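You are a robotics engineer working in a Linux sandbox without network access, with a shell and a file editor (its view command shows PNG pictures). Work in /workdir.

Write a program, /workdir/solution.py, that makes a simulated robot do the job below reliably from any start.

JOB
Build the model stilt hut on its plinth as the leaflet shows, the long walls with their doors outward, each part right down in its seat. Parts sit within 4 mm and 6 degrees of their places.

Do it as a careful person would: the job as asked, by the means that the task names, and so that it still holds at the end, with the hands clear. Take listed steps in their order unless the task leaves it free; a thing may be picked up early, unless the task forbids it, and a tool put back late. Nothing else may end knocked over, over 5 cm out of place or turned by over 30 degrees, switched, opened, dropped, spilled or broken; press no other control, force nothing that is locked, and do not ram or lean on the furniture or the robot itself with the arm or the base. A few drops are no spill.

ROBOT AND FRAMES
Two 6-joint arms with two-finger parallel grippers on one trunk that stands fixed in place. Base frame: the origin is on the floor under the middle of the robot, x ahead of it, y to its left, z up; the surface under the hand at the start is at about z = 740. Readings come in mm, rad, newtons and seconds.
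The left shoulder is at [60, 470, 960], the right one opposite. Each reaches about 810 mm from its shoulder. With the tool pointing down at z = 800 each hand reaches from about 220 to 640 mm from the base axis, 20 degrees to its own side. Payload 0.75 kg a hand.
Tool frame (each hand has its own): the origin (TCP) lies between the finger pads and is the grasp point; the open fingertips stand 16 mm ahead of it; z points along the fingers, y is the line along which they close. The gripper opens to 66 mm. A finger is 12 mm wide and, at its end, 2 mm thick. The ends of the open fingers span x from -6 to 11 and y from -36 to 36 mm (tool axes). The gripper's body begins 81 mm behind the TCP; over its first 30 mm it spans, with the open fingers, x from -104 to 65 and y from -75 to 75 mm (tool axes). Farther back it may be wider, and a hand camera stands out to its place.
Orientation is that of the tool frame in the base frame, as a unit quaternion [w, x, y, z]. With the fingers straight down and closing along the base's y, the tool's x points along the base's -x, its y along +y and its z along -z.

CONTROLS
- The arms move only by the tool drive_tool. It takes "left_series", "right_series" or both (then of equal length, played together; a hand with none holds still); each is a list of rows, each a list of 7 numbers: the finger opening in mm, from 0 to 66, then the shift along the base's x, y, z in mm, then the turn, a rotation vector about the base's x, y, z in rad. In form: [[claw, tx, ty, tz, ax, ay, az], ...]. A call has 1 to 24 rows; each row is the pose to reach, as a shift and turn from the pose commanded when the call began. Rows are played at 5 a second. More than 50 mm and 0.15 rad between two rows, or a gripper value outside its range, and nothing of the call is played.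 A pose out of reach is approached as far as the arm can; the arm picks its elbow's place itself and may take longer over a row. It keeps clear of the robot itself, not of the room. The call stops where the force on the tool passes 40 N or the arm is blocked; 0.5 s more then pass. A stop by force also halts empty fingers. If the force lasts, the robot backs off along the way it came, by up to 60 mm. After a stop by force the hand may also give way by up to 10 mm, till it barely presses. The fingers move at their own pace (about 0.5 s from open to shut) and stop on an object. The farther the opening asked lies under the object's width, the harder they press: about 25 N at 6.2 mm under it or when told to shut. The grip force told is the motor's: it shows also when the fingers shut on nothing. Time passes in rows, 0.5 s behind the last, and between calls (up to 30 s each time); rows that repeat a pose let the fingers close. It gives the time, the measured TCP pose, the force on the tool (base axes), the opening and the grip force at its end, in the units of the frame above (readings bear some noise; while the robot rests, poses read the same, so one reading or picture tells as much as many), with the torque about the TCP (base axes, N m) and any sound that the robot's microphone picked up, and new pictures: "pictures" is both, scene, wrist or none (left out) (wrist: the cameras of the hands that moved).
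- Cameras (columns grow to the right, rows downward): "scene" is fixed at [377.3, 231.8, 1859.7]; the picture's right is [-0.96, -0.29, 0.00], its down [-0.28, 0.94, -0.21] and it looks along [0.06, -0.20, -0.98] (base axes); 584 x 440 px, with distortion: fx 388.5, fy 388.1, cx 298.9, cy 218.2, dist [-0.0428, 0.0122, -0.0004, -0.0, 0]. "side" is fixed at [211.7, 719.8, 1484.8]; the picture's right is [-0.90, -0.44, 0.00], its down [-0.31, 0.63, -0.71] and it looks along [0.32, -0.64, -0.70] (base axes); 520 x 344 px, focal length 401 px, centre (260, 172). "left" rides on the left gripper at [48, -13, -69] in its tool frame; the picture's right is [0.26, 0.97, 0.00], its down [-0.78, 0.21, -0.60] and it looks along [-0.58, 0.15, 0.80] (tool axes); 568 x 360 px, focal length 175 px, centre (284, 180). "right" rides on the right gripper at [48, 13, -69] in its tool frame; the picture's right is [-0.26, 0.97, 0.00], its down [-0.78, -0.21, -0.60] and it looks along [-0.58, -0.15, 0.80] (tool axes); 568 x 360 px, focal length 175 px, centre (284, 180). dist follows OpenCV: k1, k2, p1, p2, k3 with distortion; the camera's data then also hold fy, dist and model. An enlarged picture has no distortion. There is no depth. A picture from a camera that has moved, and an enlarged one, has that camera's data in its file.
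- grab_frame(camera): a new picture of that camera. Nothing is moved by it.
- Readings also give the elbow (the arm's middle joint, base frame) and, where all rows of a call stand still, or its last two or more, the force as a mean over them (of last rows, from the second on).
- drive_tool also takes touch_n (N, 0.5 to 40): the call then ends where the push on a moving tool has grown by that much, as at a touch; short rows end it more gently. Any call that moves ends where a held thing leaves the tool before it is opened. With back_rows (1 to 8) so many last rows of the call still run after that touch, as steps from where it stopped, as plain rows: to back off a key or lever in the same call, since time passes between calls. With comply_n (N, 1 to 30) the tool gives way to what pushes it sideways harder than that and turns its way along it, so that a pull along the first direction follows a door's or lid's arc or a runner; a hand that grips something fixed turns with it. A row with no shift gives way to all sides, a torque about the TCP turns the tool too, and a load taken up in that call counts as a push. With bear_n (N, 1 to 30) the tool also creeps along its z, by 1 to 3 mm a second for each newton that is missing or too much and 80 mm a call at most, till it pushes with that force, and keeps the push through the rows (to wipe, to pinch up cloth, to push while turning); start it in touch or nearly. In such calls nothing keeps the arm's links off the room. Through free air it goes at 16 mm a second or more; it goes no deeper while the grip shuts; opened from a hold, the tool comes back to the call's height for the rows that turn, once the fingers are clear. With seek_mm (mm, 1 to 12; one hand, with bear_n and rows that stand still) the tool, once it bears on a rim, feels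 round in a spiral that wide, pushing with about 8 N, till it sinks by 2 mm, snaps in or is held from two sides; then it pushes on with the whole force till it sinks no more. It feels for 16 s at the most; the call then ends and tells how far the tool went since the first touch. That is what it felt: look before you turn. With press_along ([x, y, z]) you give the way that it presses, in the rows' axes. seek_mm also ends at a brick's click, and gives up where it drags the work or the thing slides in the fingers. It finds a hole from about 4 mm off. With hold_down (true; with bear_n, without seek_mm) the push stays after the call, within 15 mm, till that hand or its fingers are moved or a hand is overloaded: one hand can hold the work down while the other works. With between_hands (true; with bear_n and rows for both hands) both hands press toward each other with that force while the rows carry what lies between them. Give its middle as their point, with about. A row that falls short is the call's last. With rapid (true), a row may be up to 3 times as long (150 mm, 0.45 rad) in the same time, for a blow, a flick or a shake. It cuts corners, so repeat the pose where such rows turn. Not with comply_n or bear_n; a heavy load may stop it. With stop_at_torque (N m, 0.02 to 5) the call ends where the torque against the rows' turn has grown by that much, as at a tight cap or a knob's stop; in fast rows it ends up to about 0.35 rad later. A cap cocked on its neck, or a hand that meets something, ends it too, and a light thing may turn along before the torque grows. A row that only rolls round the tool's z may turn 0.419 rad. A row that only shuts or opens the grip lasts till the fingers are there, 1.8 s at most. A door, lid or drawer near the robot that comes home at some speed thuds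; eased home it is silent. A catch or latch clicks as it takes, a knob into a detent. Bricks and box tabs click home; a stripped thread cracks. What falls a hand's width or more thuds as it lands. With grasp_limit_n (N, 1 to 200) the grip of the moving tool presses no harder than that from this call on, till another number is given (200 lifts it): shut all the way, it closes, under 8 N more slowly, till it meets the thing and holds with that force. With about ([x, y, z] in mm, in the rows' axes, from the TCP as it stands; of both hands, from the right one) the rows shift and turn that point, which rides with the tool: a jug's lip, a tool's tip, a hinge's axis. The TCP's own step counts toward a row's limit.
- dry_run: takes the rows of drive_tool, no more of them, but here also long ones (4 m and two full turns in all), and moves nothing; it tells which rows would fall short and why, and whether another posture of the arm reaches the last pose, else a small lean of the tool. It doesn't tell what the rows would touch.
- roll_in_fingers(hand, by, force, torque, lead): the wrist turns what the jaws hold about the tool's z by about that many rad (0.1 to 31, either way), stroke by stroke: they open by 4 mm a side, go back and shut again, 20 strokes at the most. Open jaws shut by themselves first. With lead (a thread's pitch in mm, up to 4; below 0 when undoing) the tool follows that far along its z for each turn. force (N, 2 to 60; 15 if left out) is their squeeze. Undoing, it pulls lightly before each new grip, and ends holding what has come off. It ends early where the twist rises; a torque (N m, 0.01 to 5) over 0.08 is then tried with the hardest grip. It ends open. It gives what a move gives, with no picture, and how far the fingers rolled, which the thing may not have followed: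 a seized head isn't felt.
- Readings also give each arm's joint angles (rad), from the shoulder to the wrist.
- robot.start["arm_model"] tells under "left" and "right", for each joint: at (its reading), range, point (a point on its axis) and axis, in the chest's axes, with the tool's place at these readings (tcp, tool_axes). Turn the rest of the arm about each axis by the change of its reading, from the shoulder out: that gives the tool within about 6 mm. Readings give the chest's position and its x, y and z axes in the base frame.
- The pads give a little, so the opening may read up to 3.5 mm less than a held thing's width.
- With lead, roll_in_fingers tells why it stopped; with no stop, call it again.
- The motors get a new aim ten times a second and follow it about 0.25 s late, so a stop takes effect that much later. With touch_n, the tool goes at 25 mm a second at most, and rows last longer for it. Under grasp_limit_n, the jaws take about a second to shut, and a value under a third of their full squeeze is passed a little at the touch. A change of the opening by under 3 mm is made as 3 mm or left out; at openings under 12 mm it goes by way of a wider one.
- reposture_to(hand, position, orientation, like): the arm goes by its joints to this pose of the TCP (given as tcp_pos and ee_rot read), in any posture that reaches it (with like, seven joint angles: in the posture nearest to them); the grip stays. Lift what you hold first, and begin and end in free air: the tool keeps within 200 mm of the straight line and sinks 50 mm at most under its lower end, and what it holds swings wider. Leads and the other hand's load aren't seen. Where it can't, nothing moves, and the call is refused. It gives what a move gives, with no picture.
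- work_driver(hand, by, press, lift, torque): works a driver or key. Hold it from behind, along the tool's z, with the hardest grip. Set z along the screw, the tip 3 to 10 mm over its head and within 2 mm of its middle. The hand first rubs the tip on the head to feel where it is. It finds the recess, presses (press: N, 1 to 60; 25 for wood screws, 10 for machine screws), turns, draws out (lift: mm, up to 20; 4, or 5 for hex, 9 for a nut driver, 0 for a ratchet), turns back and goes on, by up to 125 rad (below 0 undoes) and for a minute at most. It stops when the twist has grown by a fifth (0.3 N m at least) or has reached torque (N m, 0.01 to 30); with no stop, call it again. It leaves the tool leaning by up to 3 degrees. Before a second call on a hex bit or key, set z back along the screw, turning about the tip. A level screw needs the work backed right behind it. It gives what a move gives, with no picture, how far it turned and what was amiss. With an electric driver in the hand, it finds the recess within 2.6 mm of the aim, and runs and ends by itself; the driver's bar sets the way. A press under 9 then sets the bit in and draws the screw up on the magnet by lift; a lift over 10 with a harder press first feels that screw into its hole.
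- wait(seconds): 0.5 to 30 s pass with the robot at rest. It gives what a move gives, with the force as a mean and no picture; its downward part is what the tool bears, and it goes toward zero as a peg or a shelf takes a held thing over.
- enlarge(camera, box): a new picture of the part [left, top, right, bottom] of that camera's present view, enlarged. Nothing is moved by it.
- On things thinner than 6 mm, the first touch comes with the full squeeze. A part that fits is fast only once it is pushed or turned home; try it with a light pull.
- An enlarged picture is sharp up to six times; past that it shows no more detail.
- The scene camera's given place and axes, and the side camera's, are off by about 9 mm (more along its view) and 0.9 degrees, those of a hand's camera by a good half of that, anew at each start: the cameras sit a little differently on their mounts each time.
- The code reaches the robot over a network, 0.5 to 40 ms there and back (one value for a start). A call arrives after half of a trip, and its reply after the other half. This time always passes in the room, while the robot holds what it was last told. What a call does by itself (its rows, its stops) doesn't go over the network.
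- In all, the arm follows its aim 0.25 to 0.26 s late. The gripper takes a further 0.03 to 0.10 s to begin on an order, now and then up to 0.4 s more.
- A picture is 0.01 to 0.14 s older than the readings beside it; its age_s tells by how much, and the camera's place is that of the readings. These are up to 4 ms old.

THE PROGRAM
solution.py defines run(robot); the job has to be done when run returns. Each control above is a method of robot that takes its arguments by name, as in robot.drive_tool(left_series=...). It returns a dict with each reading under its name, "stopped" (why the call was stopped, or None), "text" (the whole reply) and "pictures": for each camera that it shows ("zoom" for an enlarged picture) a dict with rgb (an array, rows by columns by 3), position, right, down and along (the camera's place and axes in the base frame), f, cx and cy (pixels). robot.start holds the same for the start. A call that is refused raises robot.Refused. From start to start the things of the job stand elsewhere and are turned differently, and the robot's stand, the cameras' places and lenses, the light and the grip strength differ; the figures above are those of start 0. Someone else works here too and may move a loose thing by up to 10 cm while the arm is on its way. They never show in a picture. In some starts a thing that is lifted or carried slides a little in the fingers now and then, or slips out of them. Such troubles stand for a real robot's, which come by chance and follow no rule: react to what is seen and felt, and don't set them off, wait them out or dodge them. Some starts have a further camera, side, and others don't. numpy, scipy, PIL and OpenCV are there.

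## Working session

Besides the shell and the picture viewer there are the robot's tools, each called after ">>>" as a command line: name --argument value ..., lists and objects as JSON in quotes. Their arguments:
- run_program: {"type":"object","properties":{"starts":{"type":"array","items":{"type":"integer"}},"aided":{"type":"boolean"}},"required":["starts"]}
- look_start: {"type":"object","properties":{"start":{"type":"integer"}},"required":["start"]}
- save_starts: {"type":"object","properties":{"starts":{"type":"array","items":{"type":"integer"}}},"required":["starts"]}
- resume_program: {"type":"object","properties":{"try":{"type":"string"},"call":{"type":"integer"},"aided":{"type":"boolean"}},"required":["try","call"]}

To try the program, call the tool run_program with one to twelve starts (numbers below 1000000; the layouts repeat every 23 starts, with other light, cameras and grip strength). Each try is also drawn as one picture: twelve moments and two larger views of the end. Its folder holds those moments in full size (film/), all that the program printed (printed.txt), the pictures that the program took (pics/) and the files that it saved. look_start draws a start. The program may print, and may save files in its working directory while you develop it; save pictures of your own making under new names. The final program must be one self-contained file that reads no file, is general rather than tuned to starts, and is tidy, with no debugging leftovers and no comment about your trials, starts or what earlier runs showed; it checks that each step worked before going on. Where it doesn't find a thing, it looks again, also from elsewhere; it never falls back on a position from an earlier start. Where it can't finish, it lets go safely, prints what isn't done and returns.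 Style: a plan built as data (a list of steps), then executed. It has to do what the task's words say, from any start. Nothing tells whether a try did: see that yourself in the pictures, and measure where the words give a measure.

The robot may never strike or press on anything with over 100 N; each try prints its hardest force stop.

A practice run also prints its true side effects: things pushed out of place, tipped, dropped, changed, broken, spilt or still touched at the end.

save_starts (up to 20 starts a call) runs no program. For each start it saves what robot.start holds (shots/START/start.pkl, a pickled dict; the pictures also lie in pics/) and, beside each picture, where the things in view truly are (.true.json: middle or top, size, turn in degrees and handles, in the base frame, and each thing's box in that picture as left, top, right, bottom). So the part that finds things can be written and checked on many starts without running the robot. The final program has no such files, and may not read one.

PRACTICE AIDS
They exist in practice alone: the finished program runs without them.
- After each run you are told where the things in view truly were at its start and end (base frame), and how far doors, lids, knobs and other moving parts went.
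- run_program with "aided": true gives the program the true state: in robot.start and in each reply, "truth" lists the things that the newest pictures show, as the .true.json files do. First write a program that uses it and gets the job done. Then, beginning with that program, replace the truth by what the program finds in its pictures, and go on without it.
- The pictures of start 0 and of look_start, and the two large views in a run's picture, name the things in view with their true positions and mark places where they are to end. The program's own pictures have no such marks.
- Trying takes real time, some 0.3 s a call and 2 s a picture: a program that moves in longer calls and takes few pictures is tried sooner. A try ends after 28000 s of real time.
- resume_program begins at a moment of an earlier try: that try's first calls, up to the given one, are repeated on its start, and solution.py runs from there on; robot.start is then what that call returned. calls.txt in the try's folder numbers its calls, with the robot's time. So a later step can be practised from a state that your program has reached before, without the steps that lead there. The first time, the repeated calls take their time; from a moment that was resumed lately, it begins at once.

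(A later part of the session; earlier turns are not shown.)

```bash
cd /workdir; cat dev/cfg.json; cat dev/m9_hand.py
```

```text
{}
from m8_plan import *
# ---------------------------------------------------------------- what one hand can do

FIRM, SOFT = 200, 1
DROOP = 16.0


def eased(first, last, rows):
    """So many steps between two sets of joint angles, shorter ones at both ends."""
    steps = np.minimum(np.minimum(np.arange(1, rows + 3), np.arange(rows + 2, 0, -1)), 3)
    return list(first + np.outer(np.cumsum(steps) / steps.sum(), last - first))


def overlap(part, tool):
    """How far the fingertips reach down past the top of a part."""
    return part.corners[:, 2].max() - placed_fingers(tool[None], [20])[0, :, 2].min()


class Opening:
    """Where a seat's opening may truly be, sideways of where it is seen, given the tries that have missed it."""

    GUESSES = np.array([(x, y, 0) for x in range(-9, 10) for y in range(-9, 10)]) / 3

    def __init__(self, seat):
        self.gates, self.push, self.inside = seat.gates, seat.push, seat.gates[-1][0] - 3.2
        self.odds = (1 + np.square(self.GUESSES).sum(1) / 4) ** -3

    def passes(self, offsets, play):
        return 1 / (1 + np.square((self.GUESSES - offsets[..., None, :])[..., :2] / play).sum(-1) ** 2)

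    def likeliest(self):
        return self.GUESSES[(math.prod(self.passes(self.GUESSES, play) for _, play in self.gates) @ self.odds).argmax()]

    def missed(self, offset, height):
        """Takes in that a try at an offset has ended at a height; tells whether one of the gates accounts for that."""
        if height > self.gates[0][0] + 3:
            return False
        for level, play in self.gates:
            through = height < level - 2.2 and level > self.gates[-1][0]
            self.odds *= 0.1 + (self.passes(offset, play) if through else 1 - self.passes(offset, play))
            if not through:
                return True


class Hand(Arm):
    def __init__(self, site, name):
        super().__init__(site.robot, name)
        self.site, self.held, self.squeeze = site, None, FIRM
        self.parking = self.aimed((80, 250, 1080), -85, 0, 0)

    def aimed(self, position, heading, tilt, roll):
        """A tool pose given for the left hand, in degrees, mirrored for the right one."""
        s = self.side
        return pose(np.multiply(position, (1, s, 1)), rot_z(s * heading * DEG) @ rot_y(math.pi - tilt * DEG) @ rot_z(s * roll * DEG))

    def relief(self, *without):
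        return Relief([thing for thing in self.site.things if thing is not self.held and thing not in without] + [PLATFORM])

    def intrusion(self, relief, tools, margin, opening=0.0, droop=1.0):
        """By how much the hand and what it holds, which may slide down by so much, would have to rise to be clear at each pose."""
        need = hand_lift(relief, self, tools, np.full(len(tools), max(self.width, opening)), margin)
        if self.held:
            need = np.maximum(need, relief.lift(placed(tools @ self.held.local, self.held.shape.start), margin, droop))
        return need

    # ---- moving

    def send(self, commands, **options):
        stopped = super().send(commands, **options)
        if self.held and self.width < 3:
            part, self.held = self.held, None
            self.site.forget(part)
            raise Trouble(f"the {part.name} has slipped out of the fingers")
        return stopped

    def crossing(self, first, last):
        tools = [self.kinematics.forward(q) for q in np.linspace(first, last, 9)]
        gaps = np.array([gap_between(a, b) for a, b in zip(tools, tools[1:])])
        pace = max(np.linalg.norm(gaps[:, :3], axis=1).max() / 42, np.linalg.norm(gaps[:, 3:], axis=1).max() / 0.125)
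        return eased(first, last, math.ceil(8 * pace))

    def route(self, goal, opening):
        """Joint angles that lead up, and those that lead across and down to a pose, no higher than it takes to clear everything."""
        relief, ends = self.relief(), (self.hand.world, goal)
        for level in np.arange(min(end[2, 3] for end in ends), 1150, 12):
            rises = [np.linspace(0, h, math.ceil(h / 14) + 1) for h in (max(level - end[2, 3], 0) for end in ends)]
            up, down = (np.array([lifted(self, end, h) for h in rise]) for end, rise in zip(ends, rises))
            first, last = (np.clip(self.joints(leg), LOWEST, HIGHEST) for leg in (up, down))
            across = self.crossing(first[-1], last[-1])
            tools = np.array([self.truth.tool(q) for q in np.linspace(first[-1], last[-1], 2 * len(across))])
            drawn_in = [tool for tool in down if norm(tool[:2, 3] - goal[:2, 3]) > 2]
            if (self.intrusion(relief, tools, 12, opening, DROOP).max() < -8
                    and (not drawn_in or self.intrusion(relief, np.array(drawn_in), 2, opening).max() < 0)):
                return [*first[1:], *first[1:][-1:]], [*across, *last[1:][-1:], *last[-2::-1]]
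        raise Trouble("there is no free way for the hand")

    def travel(self, goal, opening=None):
        """Goes to a pose over all that stands in between; the fingers take a new opening once they are up."""
        opening = self.opening if opening is None else float(np.clip(opening, 0, WIDEST))
        (up, onward), self.bias = self.route(goal, opening), np.eye(4)
        if up and opening != self.opening:
            self.unhindered(self.follow(up))
            up = []
        self.opening = opening
        self.unhindered(self.follow(up + onward, hold=1))
        if self.astray:
            self.repost(self.commanded)

    def unhindered(self, stopped):
        if stopped:
            raise Trouble(f"the {self.name} hand was stopped on its way")

    def move(self, goal, pace=5.0, learn=True):
        """Moves the tool along a straight line, by so many mm a row."""
        start = self.hand.world
        gap = gap_between(start, goal)
        count = math.ceil(max(norm(gap[:3]) / pace, norm(gap[3:]) / 0.05, 0.1))
        self.unhindered(self.follow([self.joints(blend(start, goal, (i + 1) / count)) for i in range(count)], learn))

    def rise(self, height):
        self.move(lifted(self, self.hand.world, height), learn=False)

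    def care(self, points):
        """How much each shift and turn of the tool matters when these points of it have to meet their places."""
        return 1 / np.array([0.4, 0.4, 1.2, 0.7 * DEG, 0.7 * DEG, min(0.8 * DEG, 0.8 / (norm(points[0] - points[-1]) + 1))])

    def miss(self, goal, points):
        return np.linalg.norm((apply(goal, points) - apply(self.hand.world, points))[:, :2], axis=1).max()

    def hover(self, goal, points, within, tries=4):
        """Creeps down to a pose till some points of the tool lie near enough to their places sideways."""
        while tries > 0:
            above = self.hand.world[2, 3] - goal[2, 3]
            if self.miss(goal, points) < within and -1.5 < above < 1.5:
                return
            self.unhindered(self.creep(raised(goal, max(0.45 * above * (above > 5), above - 14)), points.mean(0), self.care(points)))
            tries -= above < 5 or self.hand.world[2, 3] - goal[2, 3] > max(0.85 * above, above - 6)
            note("  hover", self.miss(goal, points), self.hand.world[2, 3] - goal[2, 3])  # dev

    def lower(self, goal, points, past=0.0, push=6.5):
        """Goes down in short steps to a pose or so far past it; tells how far above it the hand has come to rest."""
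        above = aim = self.hand.world[2, 3] - goal[2, 3]
        for _ in range(30):
            if above < 0.7 - past or above - aim >= push or aim <= -past - 3.5:
                break
            before, aim = above, max(min(aim, above) - 3.0, min(-past, aim - 1.5))
            stopped = self.creep(raised(goal, aim), points.mean(0), self.care(points) * (1, 1, 2, 1, 1, 1), learn=False)
            above = self.hand.world[2, 3] - goal[2, 3]
            note("  lower", aim, apply(self.hand.world, points.mean(0)) - apply(goal, points.mean(0)), gap_between(goal, self.hand.world)[3:] / DEG, np.array(self.reply[self.name + "_contact_force"]), stopped)  # dev
            if stopped:
                break
            if above > before + 1:
                aim = above
        return above

    def haul(self, shift):
        """Drags what the fingers hold across the table, leading the soft joints by the pull that it takes."""
        start, way, pull = self.hand.world, unit(shift), 3 * unit(shift)
        for _ in range(int(norm(shift) / 2) + 20):
            done = (self.hand.world[:3, 3] - start[:3, 3]) @ way
            if done > norm(shift) - 1.5 or norm(pull) > 22 or self.width < 3:
                break
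            goal = shifted(start, min(done + 4, norm(shift)) * way)
            q = self.joints(goal)
            lead = self.slack.leads(q, np.sign(self.joints(shifted(goal, way)) - q), 0.0)
            self.unhindered(self.send([q + lead + pull @ self.kinematics.jacobian(q)[:3] / STIFFNESS] * 2))
            pull += np.clip(0.25 * (goal[:3, 3] - self.hand.world[:3, 3]), -1, 1)
            note("  haul", done, pull, gap_between(goal, self.hand.world) * [1, 1, 1, 57, 57, 57], self.width, np.array(self.reply[self.name + "_contact_force"]))  # dev
        self.relax()

    def sweep(self, shift):
        """Pushes a light thing along with the fingertips and leaves it."""
        for step in (shift, -8 * unit(shift)):
            self.move(shifted(self.hand.world, step), learn=False)
        self.rise(60)

    def relax(self):
        """Stops pushing on what the hand touches."""
        self.send([self.q + self.slack.leads(self.q, np.zeros(6), self.commanded - self.q)])

    def set_opening(self, opening):
        self.opening = float(np.clip(opening, 0, WIDEST))
        self.send([self.commanded] * 2)

    def set_squeeze(self, newtons):
        if newtons != self.squeeze:
            self.squeeze = newtons
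            self.send([self.commanded] * 4, grasp_limit_n=newtons)

    def park(self):
        if norm(self.hand.world[:3, 3] - self.parking[:3, 3]) > 60:
            self.travel(self.parking)

    # ---- looking

    def look(self, point, sought, *doubts):
        """Corrects the poses of the hand, of the things near a point and, within the first doubt that will do, of the sought one.

        Tells how well the sought one's edges agree, and notes other things whose edges don't."""
        site = self.site
        shots = [site.hand_shot(self), site.hand_shot(self, point, 2.2)]
        known = [thing for thing in site.things if thing.name != "leaflet" and thing is not sought
                 and norm(thing.middle - point) < 170 + thing.shape.radius]
        others, given = site.things + self.fingers + [site.table], {thing: thing.local for thing in known + [sought]}
        free = {self.hand: spread(1.2, 0.3)}
        for thing in known:
            if thing.parent is None:
                free[thing] = planar(thing, 1.0, 0.3) if thing is site.plinth else planar(thing, 2.0, 2.0)
            elif thing is not self.held:
                thing.local, free[thing] = thing.home, spread(0.5, 0.5, 0.3, 0.6)
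        if known:
            Fit([(shots[0], known)], free, others).settle((6,))
        best = (-1.0,)
        for doubt in doubts:
            sought.local = given[sought]
            alone = Fit([(shot, [sought]) for shot in shots], {sought: doubt}, others, 3.0)
            support = alone.search((4.0, 2.0), 400, 200).settle((5, 3)).support(sought)[0]
            note("  alone", support, twist_between(given[sought], sought.local) * [1, 1, 1, 57, 57, 57])  # dev
            if support > best[0] + 0.06:
                best = support, sought.local, doubt
            if support > 0.9:
                break
        sought.local = given[sought]
        fit = Fit([(shot, known + [sought]) for shot in shots], {**free, sought: best[2]}, others)
        sought.local = best[1]
        support = fit.settle((4, 3)).support(sought)[0]
        sought.vote = hue_vote(shots[1], sought, others)
        support *= sought.vote > -0.65
        show("look", fit)  # dev
        note("  each", [(t.name, t.parent is site.plinth, round(float(s), 2), int(n)) for t in known for s, n in [fit.support(t)] if n > 10 and s < 0.65])  # dev
        amiss = [thing for thing in known for share, count in [fit.support(thing)] if count > 40 and share < 0.35]
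        plain = [thing for thing in known for share, count in [fit.support(thing)] if count > 150 and share > 0.85]
        site.suspects = [thing for thing in site.suspects if thing not in amiss + plain] + amiss
        for thing in amiss + [sought] * int(support < 0.45):
            thing.local = given[thing]
        seen, sought.doubt = self.hand.local, fit.covariance(sought)
        if fit.support(*known, sought)[0] > 0.55:
            self.truth.learn(self.q, self.camera.world, fit.covariance(self.hand) + spread(0.7, 0.15))
            self.bias = inverse(self.truth.tool(self.q)) @ seen
        self.update()
        note("  look", sought.name, np.array(fit.support(sought)), "vote", sought.vote, "all", np.array(fit.support(*known)), "bias", twist_between(np.eye(4), self.bias) * [1, 1, 1, 57, 57, 57], "sd", np.sqrt(np.diag(fit.covariance(sought))) * [1, 1, 1, 57, 57, 57])  # dev
        return support

    def behold(self, part, point, doubt):
        """Looks at a part that rests somewhere and may be so far off its pose, or askew; tells whether it is there."""
        doubts = spread(0.7, 0.7), spread(0.7, 0.7, 0.3, doubt)
        if part.parent is None:
            near, far = planar(part, 1.5, 1.5), (doubt, 1.2 * doubt)
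            doubts = near, planar(part, *far), near + lengthwise(part, 20), planar(part, *far, 0.7 * doubt, 1.3 * doubt)
        part.support = self.look(point, part, *doubts)
        if part.name == "deck" and part.support > 0.55:
            if wrong_way_up(self.site.hand_shot(self, part.middle, 2.2), part, self.site.things + self.fingers):
                part.local = part.local @ pose((0, 0, DECK_TOP), rot_y(math.pi))
                note("  OVERTURNED")  # dev
        part.home, part.sure = part.local, part.support > 0.55
        return part.sure

    def plain_view(self, tool):
        """A pose near this one in which the held part stands out well against what lies behind it."""
        part, site = self.held, self.site
        tools = np.array([lifted(self, shifted(tool, (x, y, 0)), z) for z in (0, 25) for x in (0, -24, 24) for y in (0, -24, 24)])
        fair = np.isfinite(strain(self, tools)) & (self.intrusion(self.relief(), tools, 7) < 0)
        shot = Shot(site.lenses[self.name], self.camera)
        outline = Outline(shot, [part], self.fingers)
        pixels = np.vstack([outline.pixel + step * outline.across for step in (-7, -3, 3, 7)])
        best = np.inf, tools[0]
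        for option in tools[fair] if len(pixels) else ():
            shot.frame = Frame(option @ self.camera.local)
            behind = Hits(shot, [thing for thing in site.things if thing is not part], pixels).material
            alike = (behind != UNKNOWN) & (abs(PALETTE[behind] - PALETTE[part.shape.solids[0].material]).max(1) < 40)
            best = min(best, (alike.mean() + 0.0005 * norm(option[:3, 3] - tool[:3, 3]), option), key=lambda item: item[0])
        return best[1]

    # ---- taking and putting

    def free_opening(self, relief, tool, width, most):
        """The widest opening up to so much over a width at which the fingers keep clear at a pose."""
        for extra in np.arange(most, 5, -2.0):
            opening = min(width + extra, WIDEST)
            if relief.lift(placed_fingers(tool[None], [opening]), 3, 0.0)[0] < 0:
                return opening
        return min(width + 5, WIDEST)

    def close_on(self, thing, entry, width, over):
        """Comes down from so far above a tool pose, given in a thing's frame, and shuts the fingers on so much of a width."""
        relief, pads = self.relief(thing), PAD_MIDDLE[None]
        opening = self.free_opening(relief, thing.world @ entry, width, 21)
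        self.travel(lifted(self, thing.world @ entry, over + 22), opening)
        for doubt, height in ((5.0, over + 6), (1.5, min(over, 7))):
            if not self.behold(thing, apply(thing.world @ entry, PAD_MIDDLE), doubt):
                raise Trouble(f"the {thing.name} isn't where it was")
            if np.isinf(rate_tools(self, self.relief(thing), (thing.world @ entry)[None], np.array([width + 7]), 20, 2.5, 0.4)[0][0]):
                raise Trouble(f"there is no room to take the {thing.name} this way")
            self.hover(raised(thing.world @ entry, height), pads, 1.5)
        if self.lower(thing.world @ entry, pads) > 3:
            raise Trouble(f"the fingers don't get down to the {thing.name}")
        self.set_opening(0)
        note("  gripped", self.width, width, twist_between(thing.world @ entry, self.hand.world))  # dev
        if not -4.5 < self.width - width < 2.5:
            self.set_opening(opening)
            raise Trouble(f"the fingers don't hold the {thing.name}")

    def get_beside(self, thing, tool, opening):
        """Brings the fingers down beside a thing, to a tool pose given in its frame."""
        self.travel(lifted(self, thing.world @ tool, 45), opening)
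        if not self.behold(thing, apply(thing.world @ tool, TIP), 5.0):
            raise Trouble(f"the {thing.name} isn't where it was")
        self.hover(raised(thing.world @ tool, 18), TIP[None], 1.5)
        if self.lower(thing.world @ tool, TIP[None]) > 3:
            raise Trouble(f"the fingers don't get down beside the {thing.name}")

    def pick(self, part, grasp, entry, width):
        self.close_on(part, entry, width, overlap(part, part.world @ entry))
        off = twist_between(part.world @ entry, self.hand.world) * (1, 0, 1, 0, 1, 0)
        self.held, part.parent, part.local = part, self.hand, inverse(grasp @ nudge(off))
        part.doubt = self.play(0.7, 1.5, 0.3, 0.6) * (1 if np.allclose(grasp, entry) else 6)
        part.was = part.local  # dev
        self.rise(20)

    def play(self, shift, turn, across=0.1, askew=0.2):
        """The covariance of the held part's pose if it slides and turns so much between the pads."""
        sizes = [shift, across, shift, askew * DEG, turn * DEG, askew * DEG]
        return carried(np.diag(np.square(sizes)), inverse(self.held.local) @ pose(PAD_MIDDLE))

    def holding(self, place):
        """The tool pose that puts the held part at a place."""
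        return place @ inverse(self.held.local)

    def see_hold(self, *plays):
        """Finds how the part sits in the fingers now, having moved there by any of so many mm and degrees; tells whether it could."""
        part = self.held
        doubts = [part.doubt + self.play(*play) for play in plays]
        seen = self.look(apply(part.world, part.shape.middle * (1, 1, 0.3)), part, *doubts) > 0.45
        note("  in hand", twist_between(part.was, part.local) * [1, 1, 1, 57, 57, 57])  # dev
        return seen

    def check_hold(self, *plays):
        if not self.see_hold(*plays):
            raise Trouble(f"the {self.held.name} doesn't sit in the fingers as it should")
        if self.site.plinth in self.site.suspects:
            raise Trouble("the plinth isn't where it was")

    def bring(self, place):
        """Carries the held part to over a place and looks how it sits in the fingers."""
        self.travel(self.plain_view(lifted(self, self.holding(place), 16)))
        self.check_hold((0.1, 0.2), (4, 10), (12, 3))

    def headroom(self, place, rise, spare):
        """How far over a place the held part has to be let go, for lack of room for the hand, if that is no more than can be spared."""
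        (cost,), (least,) = rate_tools(self, self.relief(), self.holding(place)[None], np.array([self.width + 5]), rise, spare, 0.4)
        if np.isinf(cost):
            raise Trouble(f"there is no room to set the {self.held.name} down as it is held")
        return least

    def align(self, aim, feet, within):
        """Brings these points of the held part just over their places, in the pose that aim tells as the pictures show it."""
        self.move(lifted(self, self.holding(aim()), 12))
        self.hover(self.holding(raised(aim(), 6)), apply(self.held.local, feet), 2 * within, 2)
        self.check_hold((0.05, 0.1, 0.03, 0.05), (3, 6))
        self.hover(self.holding(raised(aim(), 2.2)), apply(self.held.local, feet), within)

    def sink(self, place, feet, past=0.0, push=6.5):
        """Lowers the held part to a place; tells how far above it it has come to rest."""
        return self.lower(self.holding(place), apply(self.held.local, feet), past, push)

    def peck(self, place, feet, opening):
        """Tries the held part on a seat, each time where its opening most likely is; tells how far above the place it ends."""
        part, inside = self.held, opening.inside
        for attempt in range(6):
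            aim = place @ pose(opening.likeliest())
            if attempt:
                self.rise(2.5)
                self.hover(self.holding(raised(aim, max(height + 2.2, inside + 5))), apply(part.local, feet), 0.6, 3)
            height = self.sink(raised(aim, inside), feet, 0.0, opening.push) + inside
            offset = (apply(inverse(place) @ part.world, feet) - feet).mean(0)
            note("  peck", opening.likeliest()[:2], offset, height)  # dev
            if height < inside + 1.5 or not opening.missed(offset, height):
                break
        return height

    def release(self):
        part = self.held
        self.relax()
        self.held = None
        part.attach(None)
        self.let_go(part)

    def let_go(self, part):
        self.set_opening(self.free_opening(self.relief(part), self.hand.world, self.width + 0.5, 17))
        self.set_squeeze(FIRM)
        if part.name == "flag" and not clear_of_itself("flag", part.world, (inverse(part.world) @ self.hand.world)[None], [self.width])[0]:
            self.move(self.hand.world @ DRAWN_BACK, learn=False)
        self.rise(overlap(part, self.hand.world) + 8)

    def put_down(self, place, tilt):
        """Sets the held part down at a place, where it is to sink back from a tilt."""
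        part, middle = self.held, self.held.shape.middle[None]
        self.bring(place)
        self.headroom(place, 20, 2.5)
        self.align(lambda: place, middle, 2.5)
        above = self.sink(place, middle, 1.5)
        note("  rests", above)  # dev
        self.release()
        part.local, part.tumbled = place @ inverse(tilt), False
        if not self.behold(part, part.middle, 3.0 + 4 * lean_of(tilt)):
            raise Trouble(f"the {part.name} hasn't stayed where it was put")

    def feel_down(self, place):
        """Puts the held part down by touch, where it may not be seen well."""
        part = self.held
        self.travel(lifted(self, self.holding(place), 45))
        self.see_hold((0.5, 1), (4, 10), (10, 25, 1, 3))
        self.move(lifted(self, self.holding(place), 25))
        self.sink(place, part.shape.middle[None], 10.0)
        self.release()
        part.local, part.sure = place, False

    def press(self, part, touch):
        """Pushes a part down to its home with the shut fingertips; touch is their pose in its frame."""
        self.travel(lifted(self, part.world @ touch, 25), 0.0)
        self.look(apply(part.world @ touch, TIP), part, spread(0.7, 0.7, 1, 1))
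        self.hover(raised(part.world @ touch, 3), TIP[None], 1.2)
        rise = apply(part.local @ touch, TIP)[2] - apply(part.home @ touch, TIP)[2]
        above = self.lower(raised(part.world @ touch, -rise), TIP[None], 1.0, 5.5)
        note("  pressed", rise, above)  # dev
        self.rise(20)
        self.set_opening(30)
```

```bash
cd /workdir; cat dev/m11_build.py
```

```text
from m10_choose import *
# ---------------------------------------------------------------- the job

TOUR = [((380, 300, 960), -30, 0, 0), ((420, 120, 950), -45, 25, 80), ((470, 200, 960), 0, 30, -100),
        ((400, 60, 950), -80, 30, 0), ((450, 250, 950), -20, 20, 160)]
SEARCH = [((480, 260, 960), 0, 0, 0), ((480, 260, 960), -90, 0, 0), ((400, 330, 960), 90, 0, 0), ((330, 230, 1000), -40, 0, 180),
          ((470, 60, 1000), -60, 25, 90)]
TALLEST = TABLE_Z + 125
UNWEDGED = 3.5  # how much higher a fingertip stays over the gap between two parts, lest it sticks in it


class Builder:
    def __init__(self, robot):
        self.site = Site(robot)
        self.hands = [Hand(self.site, name) for name in ("left", "right")]
        self.planner, self.stages = Planner(self.site, self.hands), leaflet_stages()
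        self.seats, self.hauled = [seat for stage in self.stages for seat in stage], np.eye(4)
        self.laid = self.vain_searches = 0

    def use(self, hand):
        for other in self.hands:
            if other is not hand:
                other.park()
        return hand

    @property
    def loose(self):
        return [part for part in self.site.named(*KIT) if part.parent is not self.site.plinth]

    # ---- finding out where things are

    def survey(self):
        for hand in self.hands:
            hand.repost(hand.joints(hand.parking))
        self.site.things.clear()
        self.site.first_survey()
        return True

    def calibrate(self, hand):
        self.use(hand).travel(hand.aimed((400, 330, 1000), -20, 0, 0))
        sightings = 0
        for opening in (30, WIDEST):
            hand.set_opening(opening)
            self.site.sight_fingers(hand)
        for view in TOUR:
            hand.travel(hand.aimed(*view))
            sightings += self.site.sight_room(hand)
        return sightings >= 3

    def go_to_see(self, part):
        """Takes a hand to where its camera has a good and new view of a part; tells which, if any."""
        def worth(option):
            hand, tool = option
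            camera = Frame(tool @ hand.camera.local)
            shown = Outline(Shot(self.site.lenses[hand.name], camera), [part], self.site.things).weight.sum()
            return shown * min(norm(camera.world[:3, 3] - hand.camera.world[:3, 3]), 70)

        top = np.r_[part.middle[:2], max(part.corners[:, 2].max() + 30, TALLEST)]
        hand, tool = max(self.planner.pointings(top, (0, 40, 90, 150), 50, 10), key=worth, default=(None, None))
        if hand:
            self.use(hand).travel(tool, 50)
        return hand

    def examine(self):
        """Takes a close look at the doubtful parts and sets aside those that aren't clearly there."""
        for part in [part for part in self.loose if not part.sure]:
            hand = self.go_to_see(part)
            note("== examine", part.name, part.world[:3, 3])  # dev
            if not (hand and hand.behold(part, part.middle, 5.0) and part.support > 0.72):
                note("  refuted")  # dev
                self.site.forget(part)
                self.site.refuted.append(part)

    def take_stock(self):
        """Brings the map up to date: from above and then, for what that doesn't show, with the hands' cameras."""
        site = self.site
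        self.use(None)
        tints = site.panorama("scene", site.scene)
        site.follow_plinth(tints)
        site.check(tints)
        site.suspects = [thing for thing in site.suspects if thing.parent is site.plinth]
        for _ in range(3):
            site.complete(tints)
            refuted = len(site.refuted)
            self.examine()
            if len(site.refuted) == refuted:
                break
        for hand, view in itertools.product(self.hands, SEARCH) if self.vain_searches < 3 else ():
            if not site.whole:
                tool = hand.aimed(*view)
                self.use(hand).travel(lifted(hand, tool, max(hand.intrusion(hand.relief(), tool[None], 12, WIDEST)[0] + 30, 0)), WIDEST)
                note("== search", hand.name, view)  # dev
                if site.sight_room(hand):
                    site.complete(site.panorama(hand.name, Frame(hand.camera.world)), hand.fingers)
                    self.examine()
        site.reinstate()
        self.vain_searches = 0 if site.whole else self.vain_searches + 1

    def empty_hands(self):
        for hand in self.hands:
            hand.set_squeeze(FIRM)
            hand.relax()
            if hand.held:
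                hand.feel_down(self.planner.refuge(hand))
            elif hand.opening < hand.width - 2:
                hand.set_opening(hand.width + 8)

    def regroup(self):
        self.empty_hands()
        self.take_stock()

    def find_parts(self):
        self.take_stock()
        return True

    # ---- moving the plinth

    @property
    def origin(self):
        """Where the plinth would stand had the robot not moved it."""
        return self.site.plinth.world @ inverse(self.hauled)

    def clearances(self, rooms, but=()):
        """Carries that take loose parts out of these rooms."""
        parts = [part for part in self.loose if part.parent is None and part not in but and any(common_area(part, room) for room in rooms)]
        parts.sort(key=lambda part: min(norm(part.middle - room.middle) for room in rooms))
        return (self.planner.aside(part, rooms) for part in parts)

    def slide_plinth(self, hand, point, shift, gap=0.0):
        """Takes a point of the plinth along with a hand that is at it, or so far from it, and keeps count of how far it has gone."""
        plinth, way = self.site.plinth, unit(shift)
        origin, before, start = self.origin, plinth.world, hand.hand.world[:3, 3] + gap * way
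        try:
            hand.haul(shift + gap * way)
        finally:
            plinth.local = dragged(before, point, (hand.hand.world[:3, 3] - start) * (1, 1, 0))
            self.hauled = inverse(origin) @ plinth.world
        if gap:
            hand.move(shifted(hand.hand.world, -gap * way), learn=False)
        hand.let_go(plinth)
        self.take_stock()
        self.hauled = inverse(origin) @ plinth.world
        note("  hauled", gap_between(self.origin, plinth.world) * [1, 1, 1, 57, 57, 57])  # dev

    def drag(self, haul):
        note("== HAUL", haul.hand.name, "cost", haul.cost, "tilt", lean_of(-haul.grasp) / DEG, *haul.place, haul.part.world[:3, 3], yaw_of(haul.part.world) / DEG)  # dev
        self.use(haul.hand).close_on(haul.part, haul.grasp, haul.width, 7.0)
        self.slide_plinth(haul.hand, *haul.place)

    def shove(self, push):
        note("== PUSH", push.hand.name, "cost", push.cost, "tilt", lean_of(-push.grasp) / DEG, push.place)  # dev
        self.use(push.hand).get_beside(push.part, shifted(push.grasp, -8 * unit(push.place @ push.part.world[:3, :3])), WIDEST)
        self.slide_plinth(push.hand, np.zeros(3), push.place, 8.0)

    def draw_plinth_near(self):
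        haul = self.planner.nearer(self.origin, self.in_order(self.stages))
        if np.isinf(haul.cost):
            return True
        carries = list(self.clearances(self.planner.swept(*haul.place)))
        if not carries:
            self.drag(haul)
        elif np.isfinite(cheapest(carries).cost):
            self.make(cheapest(carries))
        else:
            raise Trouble("there is no room to draw the plinth nearer")
        return False

    def lay_ready(self):
        """Moves a part early if the hut would later be in the way of taking it or passing it on; tells whether none is left."""
        for seat, parts, things, cost in self.planner.awkward_seats(self.in_order(self.stages))[:4 * (self.laid < 5)]:
            at_once, by_plinth = (cheapest(carries) for carries in zip(*(self.planner.ready(seat, part, things) for part in parts)))
            note("== ready", seat.label, cost, at_once.cost, by_plinth.cost)  # dev
            if min(at_once.cost, by_plinth.cost + RELAY_COST) < cost - 1:
                self.laid += 1
                if at_once.cost > by_plinth.cost + RELAY_COST:
                    self.make(by_plinth)
                    at_once = self.planner.ready(seat, by_plinth.part, things)[0]
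                if np.isfinite(at_once.cost):
                    self.make(at_once)
                return False
        return True

    def return_plinth(self):
        if in_place(self.origin, self.site.plinth.world, 0.94):
            return True
        push = self.planner.homeward(self.origin)
        if np.isinf(push.cost):
            raise Trouble("the plinth can't be taken back")
        self.shove(push)
        return False

    # ---- seating parts

    def guided(self, seat, variant):
        """A seat's place, shifted and turned as the parts that guide it are seen to stand."""
        if not seat.guides:
            return self.site.plinth.world @ variant
        given = np.array([(x, y, variant[2, 3] + seat.depth) for _, (x, y) in seat.guides])
        seen = np.array([apply(guide.part.local @ inverse(guide.part.home), point) for (guide, _), point in zip(seat.guides, given)])
        turn = rot_z(math.asin(np.cross(unit(given[1] - given[0]), unit(seen[1] - seen[0]))[2]))
        return self.site.plinth.world @ pose((seen.mean(0) - turn @ given.mean(0)) * (1, 1, 0), turn) @ variant

    def insert(self, hand, seat, variant):
        """Sinks the held part into its seat, as deep as the fingers have room for, and lets go once it is seen to be in."""
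        part, opening = hand.held, Opening(seat)
        feet = np.array([apply(inverse(variant), (x, y, variant[2, 3])) for _, (x, y) in seat.guides] or [(0, 0, 0)])
        mouth = lambda: raised(self.guided(seat, variant), seat.depth)
        for _ in range(5):
            hand.bring(mouth())
            least = hand.headroom(self.guided(seat, variant), seat.depth + 8, seat.spare)
            lift = max(min(least + UNWEDGED, seat.spare) if least > 2 else least, seat.slide)
            hand.align(mouth, feet, 0.8)
            hand.set_squeeze(SOFT if seat.tippy else FIRM)
            place, stop = self.guided(seat, variant), opening.inside if seat.tippy or lift > opening.inside - 2 else lift
            felt = hand.peck(place, feet, opening)
            if felt < opening.inside + 1.5 and stop < opening.inside:
                felt = hand.sink(raised(place @ pose(opening.likeliest()), lift), feet, 1.5 * (lift == 0)) + lift
            hand.check_hold((0.3, 0.5), (2, 4))
            seen = apply(inverse(self.guided(seat, variant)) @ part.world, feet)
            note("  rests", felt, "seen", (seen - feet).round(1).tolist(), "least", least, "lift", lift)  # dev
            too_deep = least > 2 and felt < min(least + 1, lift - 2)
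            if max(felt, seen[:, 2].max()) < max(stop + 2, 0.5 * seat.depth) and not too_deep:
                break
            hand.rise(seat.depth - felt + 10)
            hand.set_squeeze(FIRM)
        else:
            raise Trouble(f"the {seat.label} doesn't go in")
        if seat.tippy:
            hand.sink(raised(place @ pose(opening.likeliest()), lift), feet, 0.0, seat.push)
        hand.release()
        part.parent, part.local, part.home, seat.part = self.site.plinth, variant, variant, part
        self.settle(hand, seat)

    def burdens(self, seat):
        """The filled seats whose parts are guided by this one's or lie over it."""
        return [other for other in self.seats if other.part and (
            seat in dict(other.guides) or other.place[2, 3] > seat.place[2, 3] and common_area(seat.part, other.part) > 400)]

    def unseat(self, seat):
        """Takes the part of a seat, and those on it, for loose ones again."""
        while self.burdens(seat):
            self.unseat(self.burdens(seat)[0])
        seat.part.attach(None)
        seat.part.sure, seat.part = False, None

    def judge(self, hand, seat):
        """Looks at a seated part: how far it is off sideways and how far it stands proud, as shares of what may be."""
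        part = seat.part
        part.local = part.home
        support = hand.look(part.middle, part, spread(0.7, 0.7, 1, 1), spread(1, 1.5, 6, 4), spread(5, 8, 8, 10))
        off = abs(twist_between(part.home, part.local)) / (2.2, 2.2, 1.8, 3 * DEG, 3 * DEG, 3 * DEG)
        off[5] *= part.name != "stilt"
        note("  seated", support, twist_between(part.home, part.local) * [1, 1, 1, 57, 57, 57])  # dev
        return (off[[0, 1, 5]].max(), off[2:5].max()) if support > 0.45 else (np.inf, np.inf)

    def settle(self, hand, seat):
        """Makes sure, from a second side if in doubt, that a part is right down in its seat; presses it home or takes it for loose."""
        part = seat.part
        for leniency, second in ((1.0, False), (1.2, True), (1.4, False), (1.6, True)):
            if second:
                hand = self.go_to_see(part) or hand
            sideways, proud = self.judge(hand, seat)
            if max(sideways, proud) < leniency:
                return
            if leniency == 1.2 and sideways < 1.6 and not seat.tippy:
                top = apply(part.world, (0, 0, seat.top))
                for hand, tool in self.planner.pointings(top + 5 * UP, (0,), 0, 20)[:1]:
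                    self.use(hand).press(part, inverse(part.world) @ raised(tool, -5))
        self.unseat(seat)
        raise Trouble(f"the {seat.label} isn't right in its seat")

    def follow_up(self):
        """Sees to the things that a look has found amiss."""
        site = self.site
        if any(thing.parent is not site.plinth for thing in site.suspects if thing in site.things):
            note("== suspects", [thing.name for thing in site.suspects])  # dev
            self.take_stock()
        for seat in self.seats[::-1]:
            if seat.part in site.suspects:
                note("== suspect", seat.label)  # dev
                self.verify(seat)
        site.suspects.clear()

    def verify(self, seat):
        """Goes to look at a seated part; one that lies under others only has to be there."""
        hand = self.go_to_see(seat.part)
        if hand and not self.burdens(seat):
            self.settle(hand, seat)
        elif hand and np.isinf(self.judge(hand, seat)[0]) and seat.part.vote < -0.3:
            self.unseat(seat)
            raise Trouble(f"the {seat.label} has left its seat")

    def in_order(self, stages):
        """The empty seats of these steps of the leaflet, the farther ones of each first."""
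        return [seat for stage in stages for seat in sorted(stage, key=lambda seat: -(self.site.plinth.world @ seat.place)[0, 3]) if not seat.part]

    def due(self):
        """The empty seats of the leaflet's first unfinished step, the parts for them, and the parts that lie on other things."""
        seats = next(seats for stage in self.stages if (seats := self.in_order([stage])))
        litter = [part for part in self.loose if part.parent is None and part.corners[:, 2].min() > TABLE_Z + 8
                  or common_area(part, self.site.plinth) > 150]
        return seats, [part for part in self.loose if part.name in {seat.kind for seat in seats}], sorted(litter, key=lambda part: -part.middle[2])

    def rake(self):
        """Strokes a part that is due, but can't be carried off, to where there is more room; tells whether there was one."""
        _, wanted, litter = self.due()
        stroke = cheapest(self.planner.stroke(part) for part in litter + wanted if part.parent is None and not self.planner.aside(part).hand)
        if stroke.hand:
            note("== RAKE", stroke.part.name, stroke.hand.name, "cost", stroke.cost, stroke.place)  # dev
            self.use(stroke.hand).get_beside(stroke.part, stroke.grasp, stroke.width)
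            stroke.hand.sweep(stroke.place)
            self.site.forget(stroke.part)
            self.take_stock()
        return stroke.hand is not None

    def next_carry(self):
        """The carry that best furthers the leaflet's first unfinished step; what lies on other things goes first."""
        planner, loose, (seats, wanted, litter) = self.planner, self.loose, self.due()
        fitting = lambda seat, parts: [part for part in parts if part.name == seat.kind]
        hemmed = [part for part in wanted if not planner.takes(part, STANDING, self.hands[0].relief(part), False)]
        around = lambda parts: [Body("room", CLEARING, upright(*part.middle[:2], TABLE_Z)) for part in parts]
        options = itertools.chain(
            (planner.toward(seat, litter) for seat in seats if len(litter) == 1 and fitting(seat, litter)),
            (planner.aside(part) for part in litter),
            (planner.toward(seat, fitting(seat, loose)) for seat in seats),
            self.clearances(around(hemmed), wanted), self.clearances([HANDOVER] + around(wanted), wanted))
        return next((carry for carry in options if np.isfinite(carry.cost)), NO_CARRY)

    def make(self, carry):
        hand = self.use(carry.hand)
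        note("==", carry.seat.label if carry.seat else "RELAY " + carry.part.name, hand.name, "cost", carry.cost, "tilt", lean_of(-carry.grasp) / DEG, "at", carry.grasp[:3, 3], "" if np.allclose(carry.grasp, carry.entry) else "LEANED", "" if lean_of(carry.part.world) < 0.1 else "FROM %d TO %d" % (lean_of(carry.part.world) / DEG, lean_of(carry.place) / DEG), "t", max(h.reply["t"] for h in self.hands))  # dev
        hand.pick(carry.part, carry.grasp, carry.entry, carry.width)
        if carry.seat:
            self.insert(hand, carry.seat, carry.place)
        else:
            hand.put_down(carry.place, carry.tilt)

    def build(self, count):
        """Makes one carry toward having so many parts in their seats; tells whether they are."""
        seated = lambda: sum(seat.part is not None for seat in self.seats) >= count
        self.follow_up()
        if not seated():
            carry = self.next_carry()
            if carry.hand:
                self.make(carry)
            elif not self.rake() and self.draw_plinth_near():
                for part in self.due()[1]:
                    part.sure = False
                raise Trouble(f"no part can be brought to the place of the {self.in_order(self.stages)[0].label}")
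        self.follow_up()
        return seated()

    def inspect(self):
        """Looks once more at all that lies on top; tells whether the hut is whole."""
        if not self.build(len(self.seats)):
            return False
        for seat in self.seats:
            if not self.burdens(seat):
                note("== inspect", seat.label)  # dev
                self.verify(seat)
        self.follow_up()
        return True

    def finish(self):
        self.empty_hands()
        self.use(None)
        return True


Step = collections.namedtuple("Step", "title act arguments")


def make_plan(builder):
    """The steps of the job; each one's act tells whether it is done, and is repeated till it is."""
    plan = [Step("look over the table", builder.survey, ())]
    plan += [Step(f"find out where the {hand.name} hand truly is", builder.calibrate, (hand,)) for hand in builder.hands]
    plan += [Step("find all the parts", builder.find_parts, ()), Step("draw the plinth within reach", builder.draw_plinth_near, ()),
             Step("lay awkward parts ready", builder.lay_ready, ())]
    plan += [Step(f"seat part {i + 1} ({seat.kind})", builder.build, (i + 1,)) for i, seat in enumerate(builder.seats)]
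    return plan + [Step("put the plinth back", builder.return_plinth, ()), Step("inspect the hut", builder.inspect, ()),
                   Step("take the hands clear", builder.finish, ())]


def carry_out(builder, step):
    """Repeats a step till it is done, regrouping after any trouble; tells whether it got done."""
    troubles, shaken = 0, False
    for _ in range(30):
        try:
            if shaken:
                builder.regroup()
            shaken, builder.planner.whim = False, 0.3 * troubles
            if step.act(*step.arguments):
                return True
        except (Trouble, builder.site.robot.Refused) as trouble:
            print(f"{step.title}: {trouble}")
            note("TROUBLE", trouble)  # dev
            troubles, shaken = troubles + 1, bool(builder.site.named("plinth"))
            if troubles > 8:
                break
    return False


def run(robot):
    builder = Builder(robot)
    plan = make_plan(builder)
    for i, step in enumerate(plan):
        if not carry_out(builder, step):
            carry_out(builder, plan[-1])
            print("Not done:", "; ".join(left.title for left in plan[i:-1] or plan[-1:]))
            return
    print("The hut is built.")
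```

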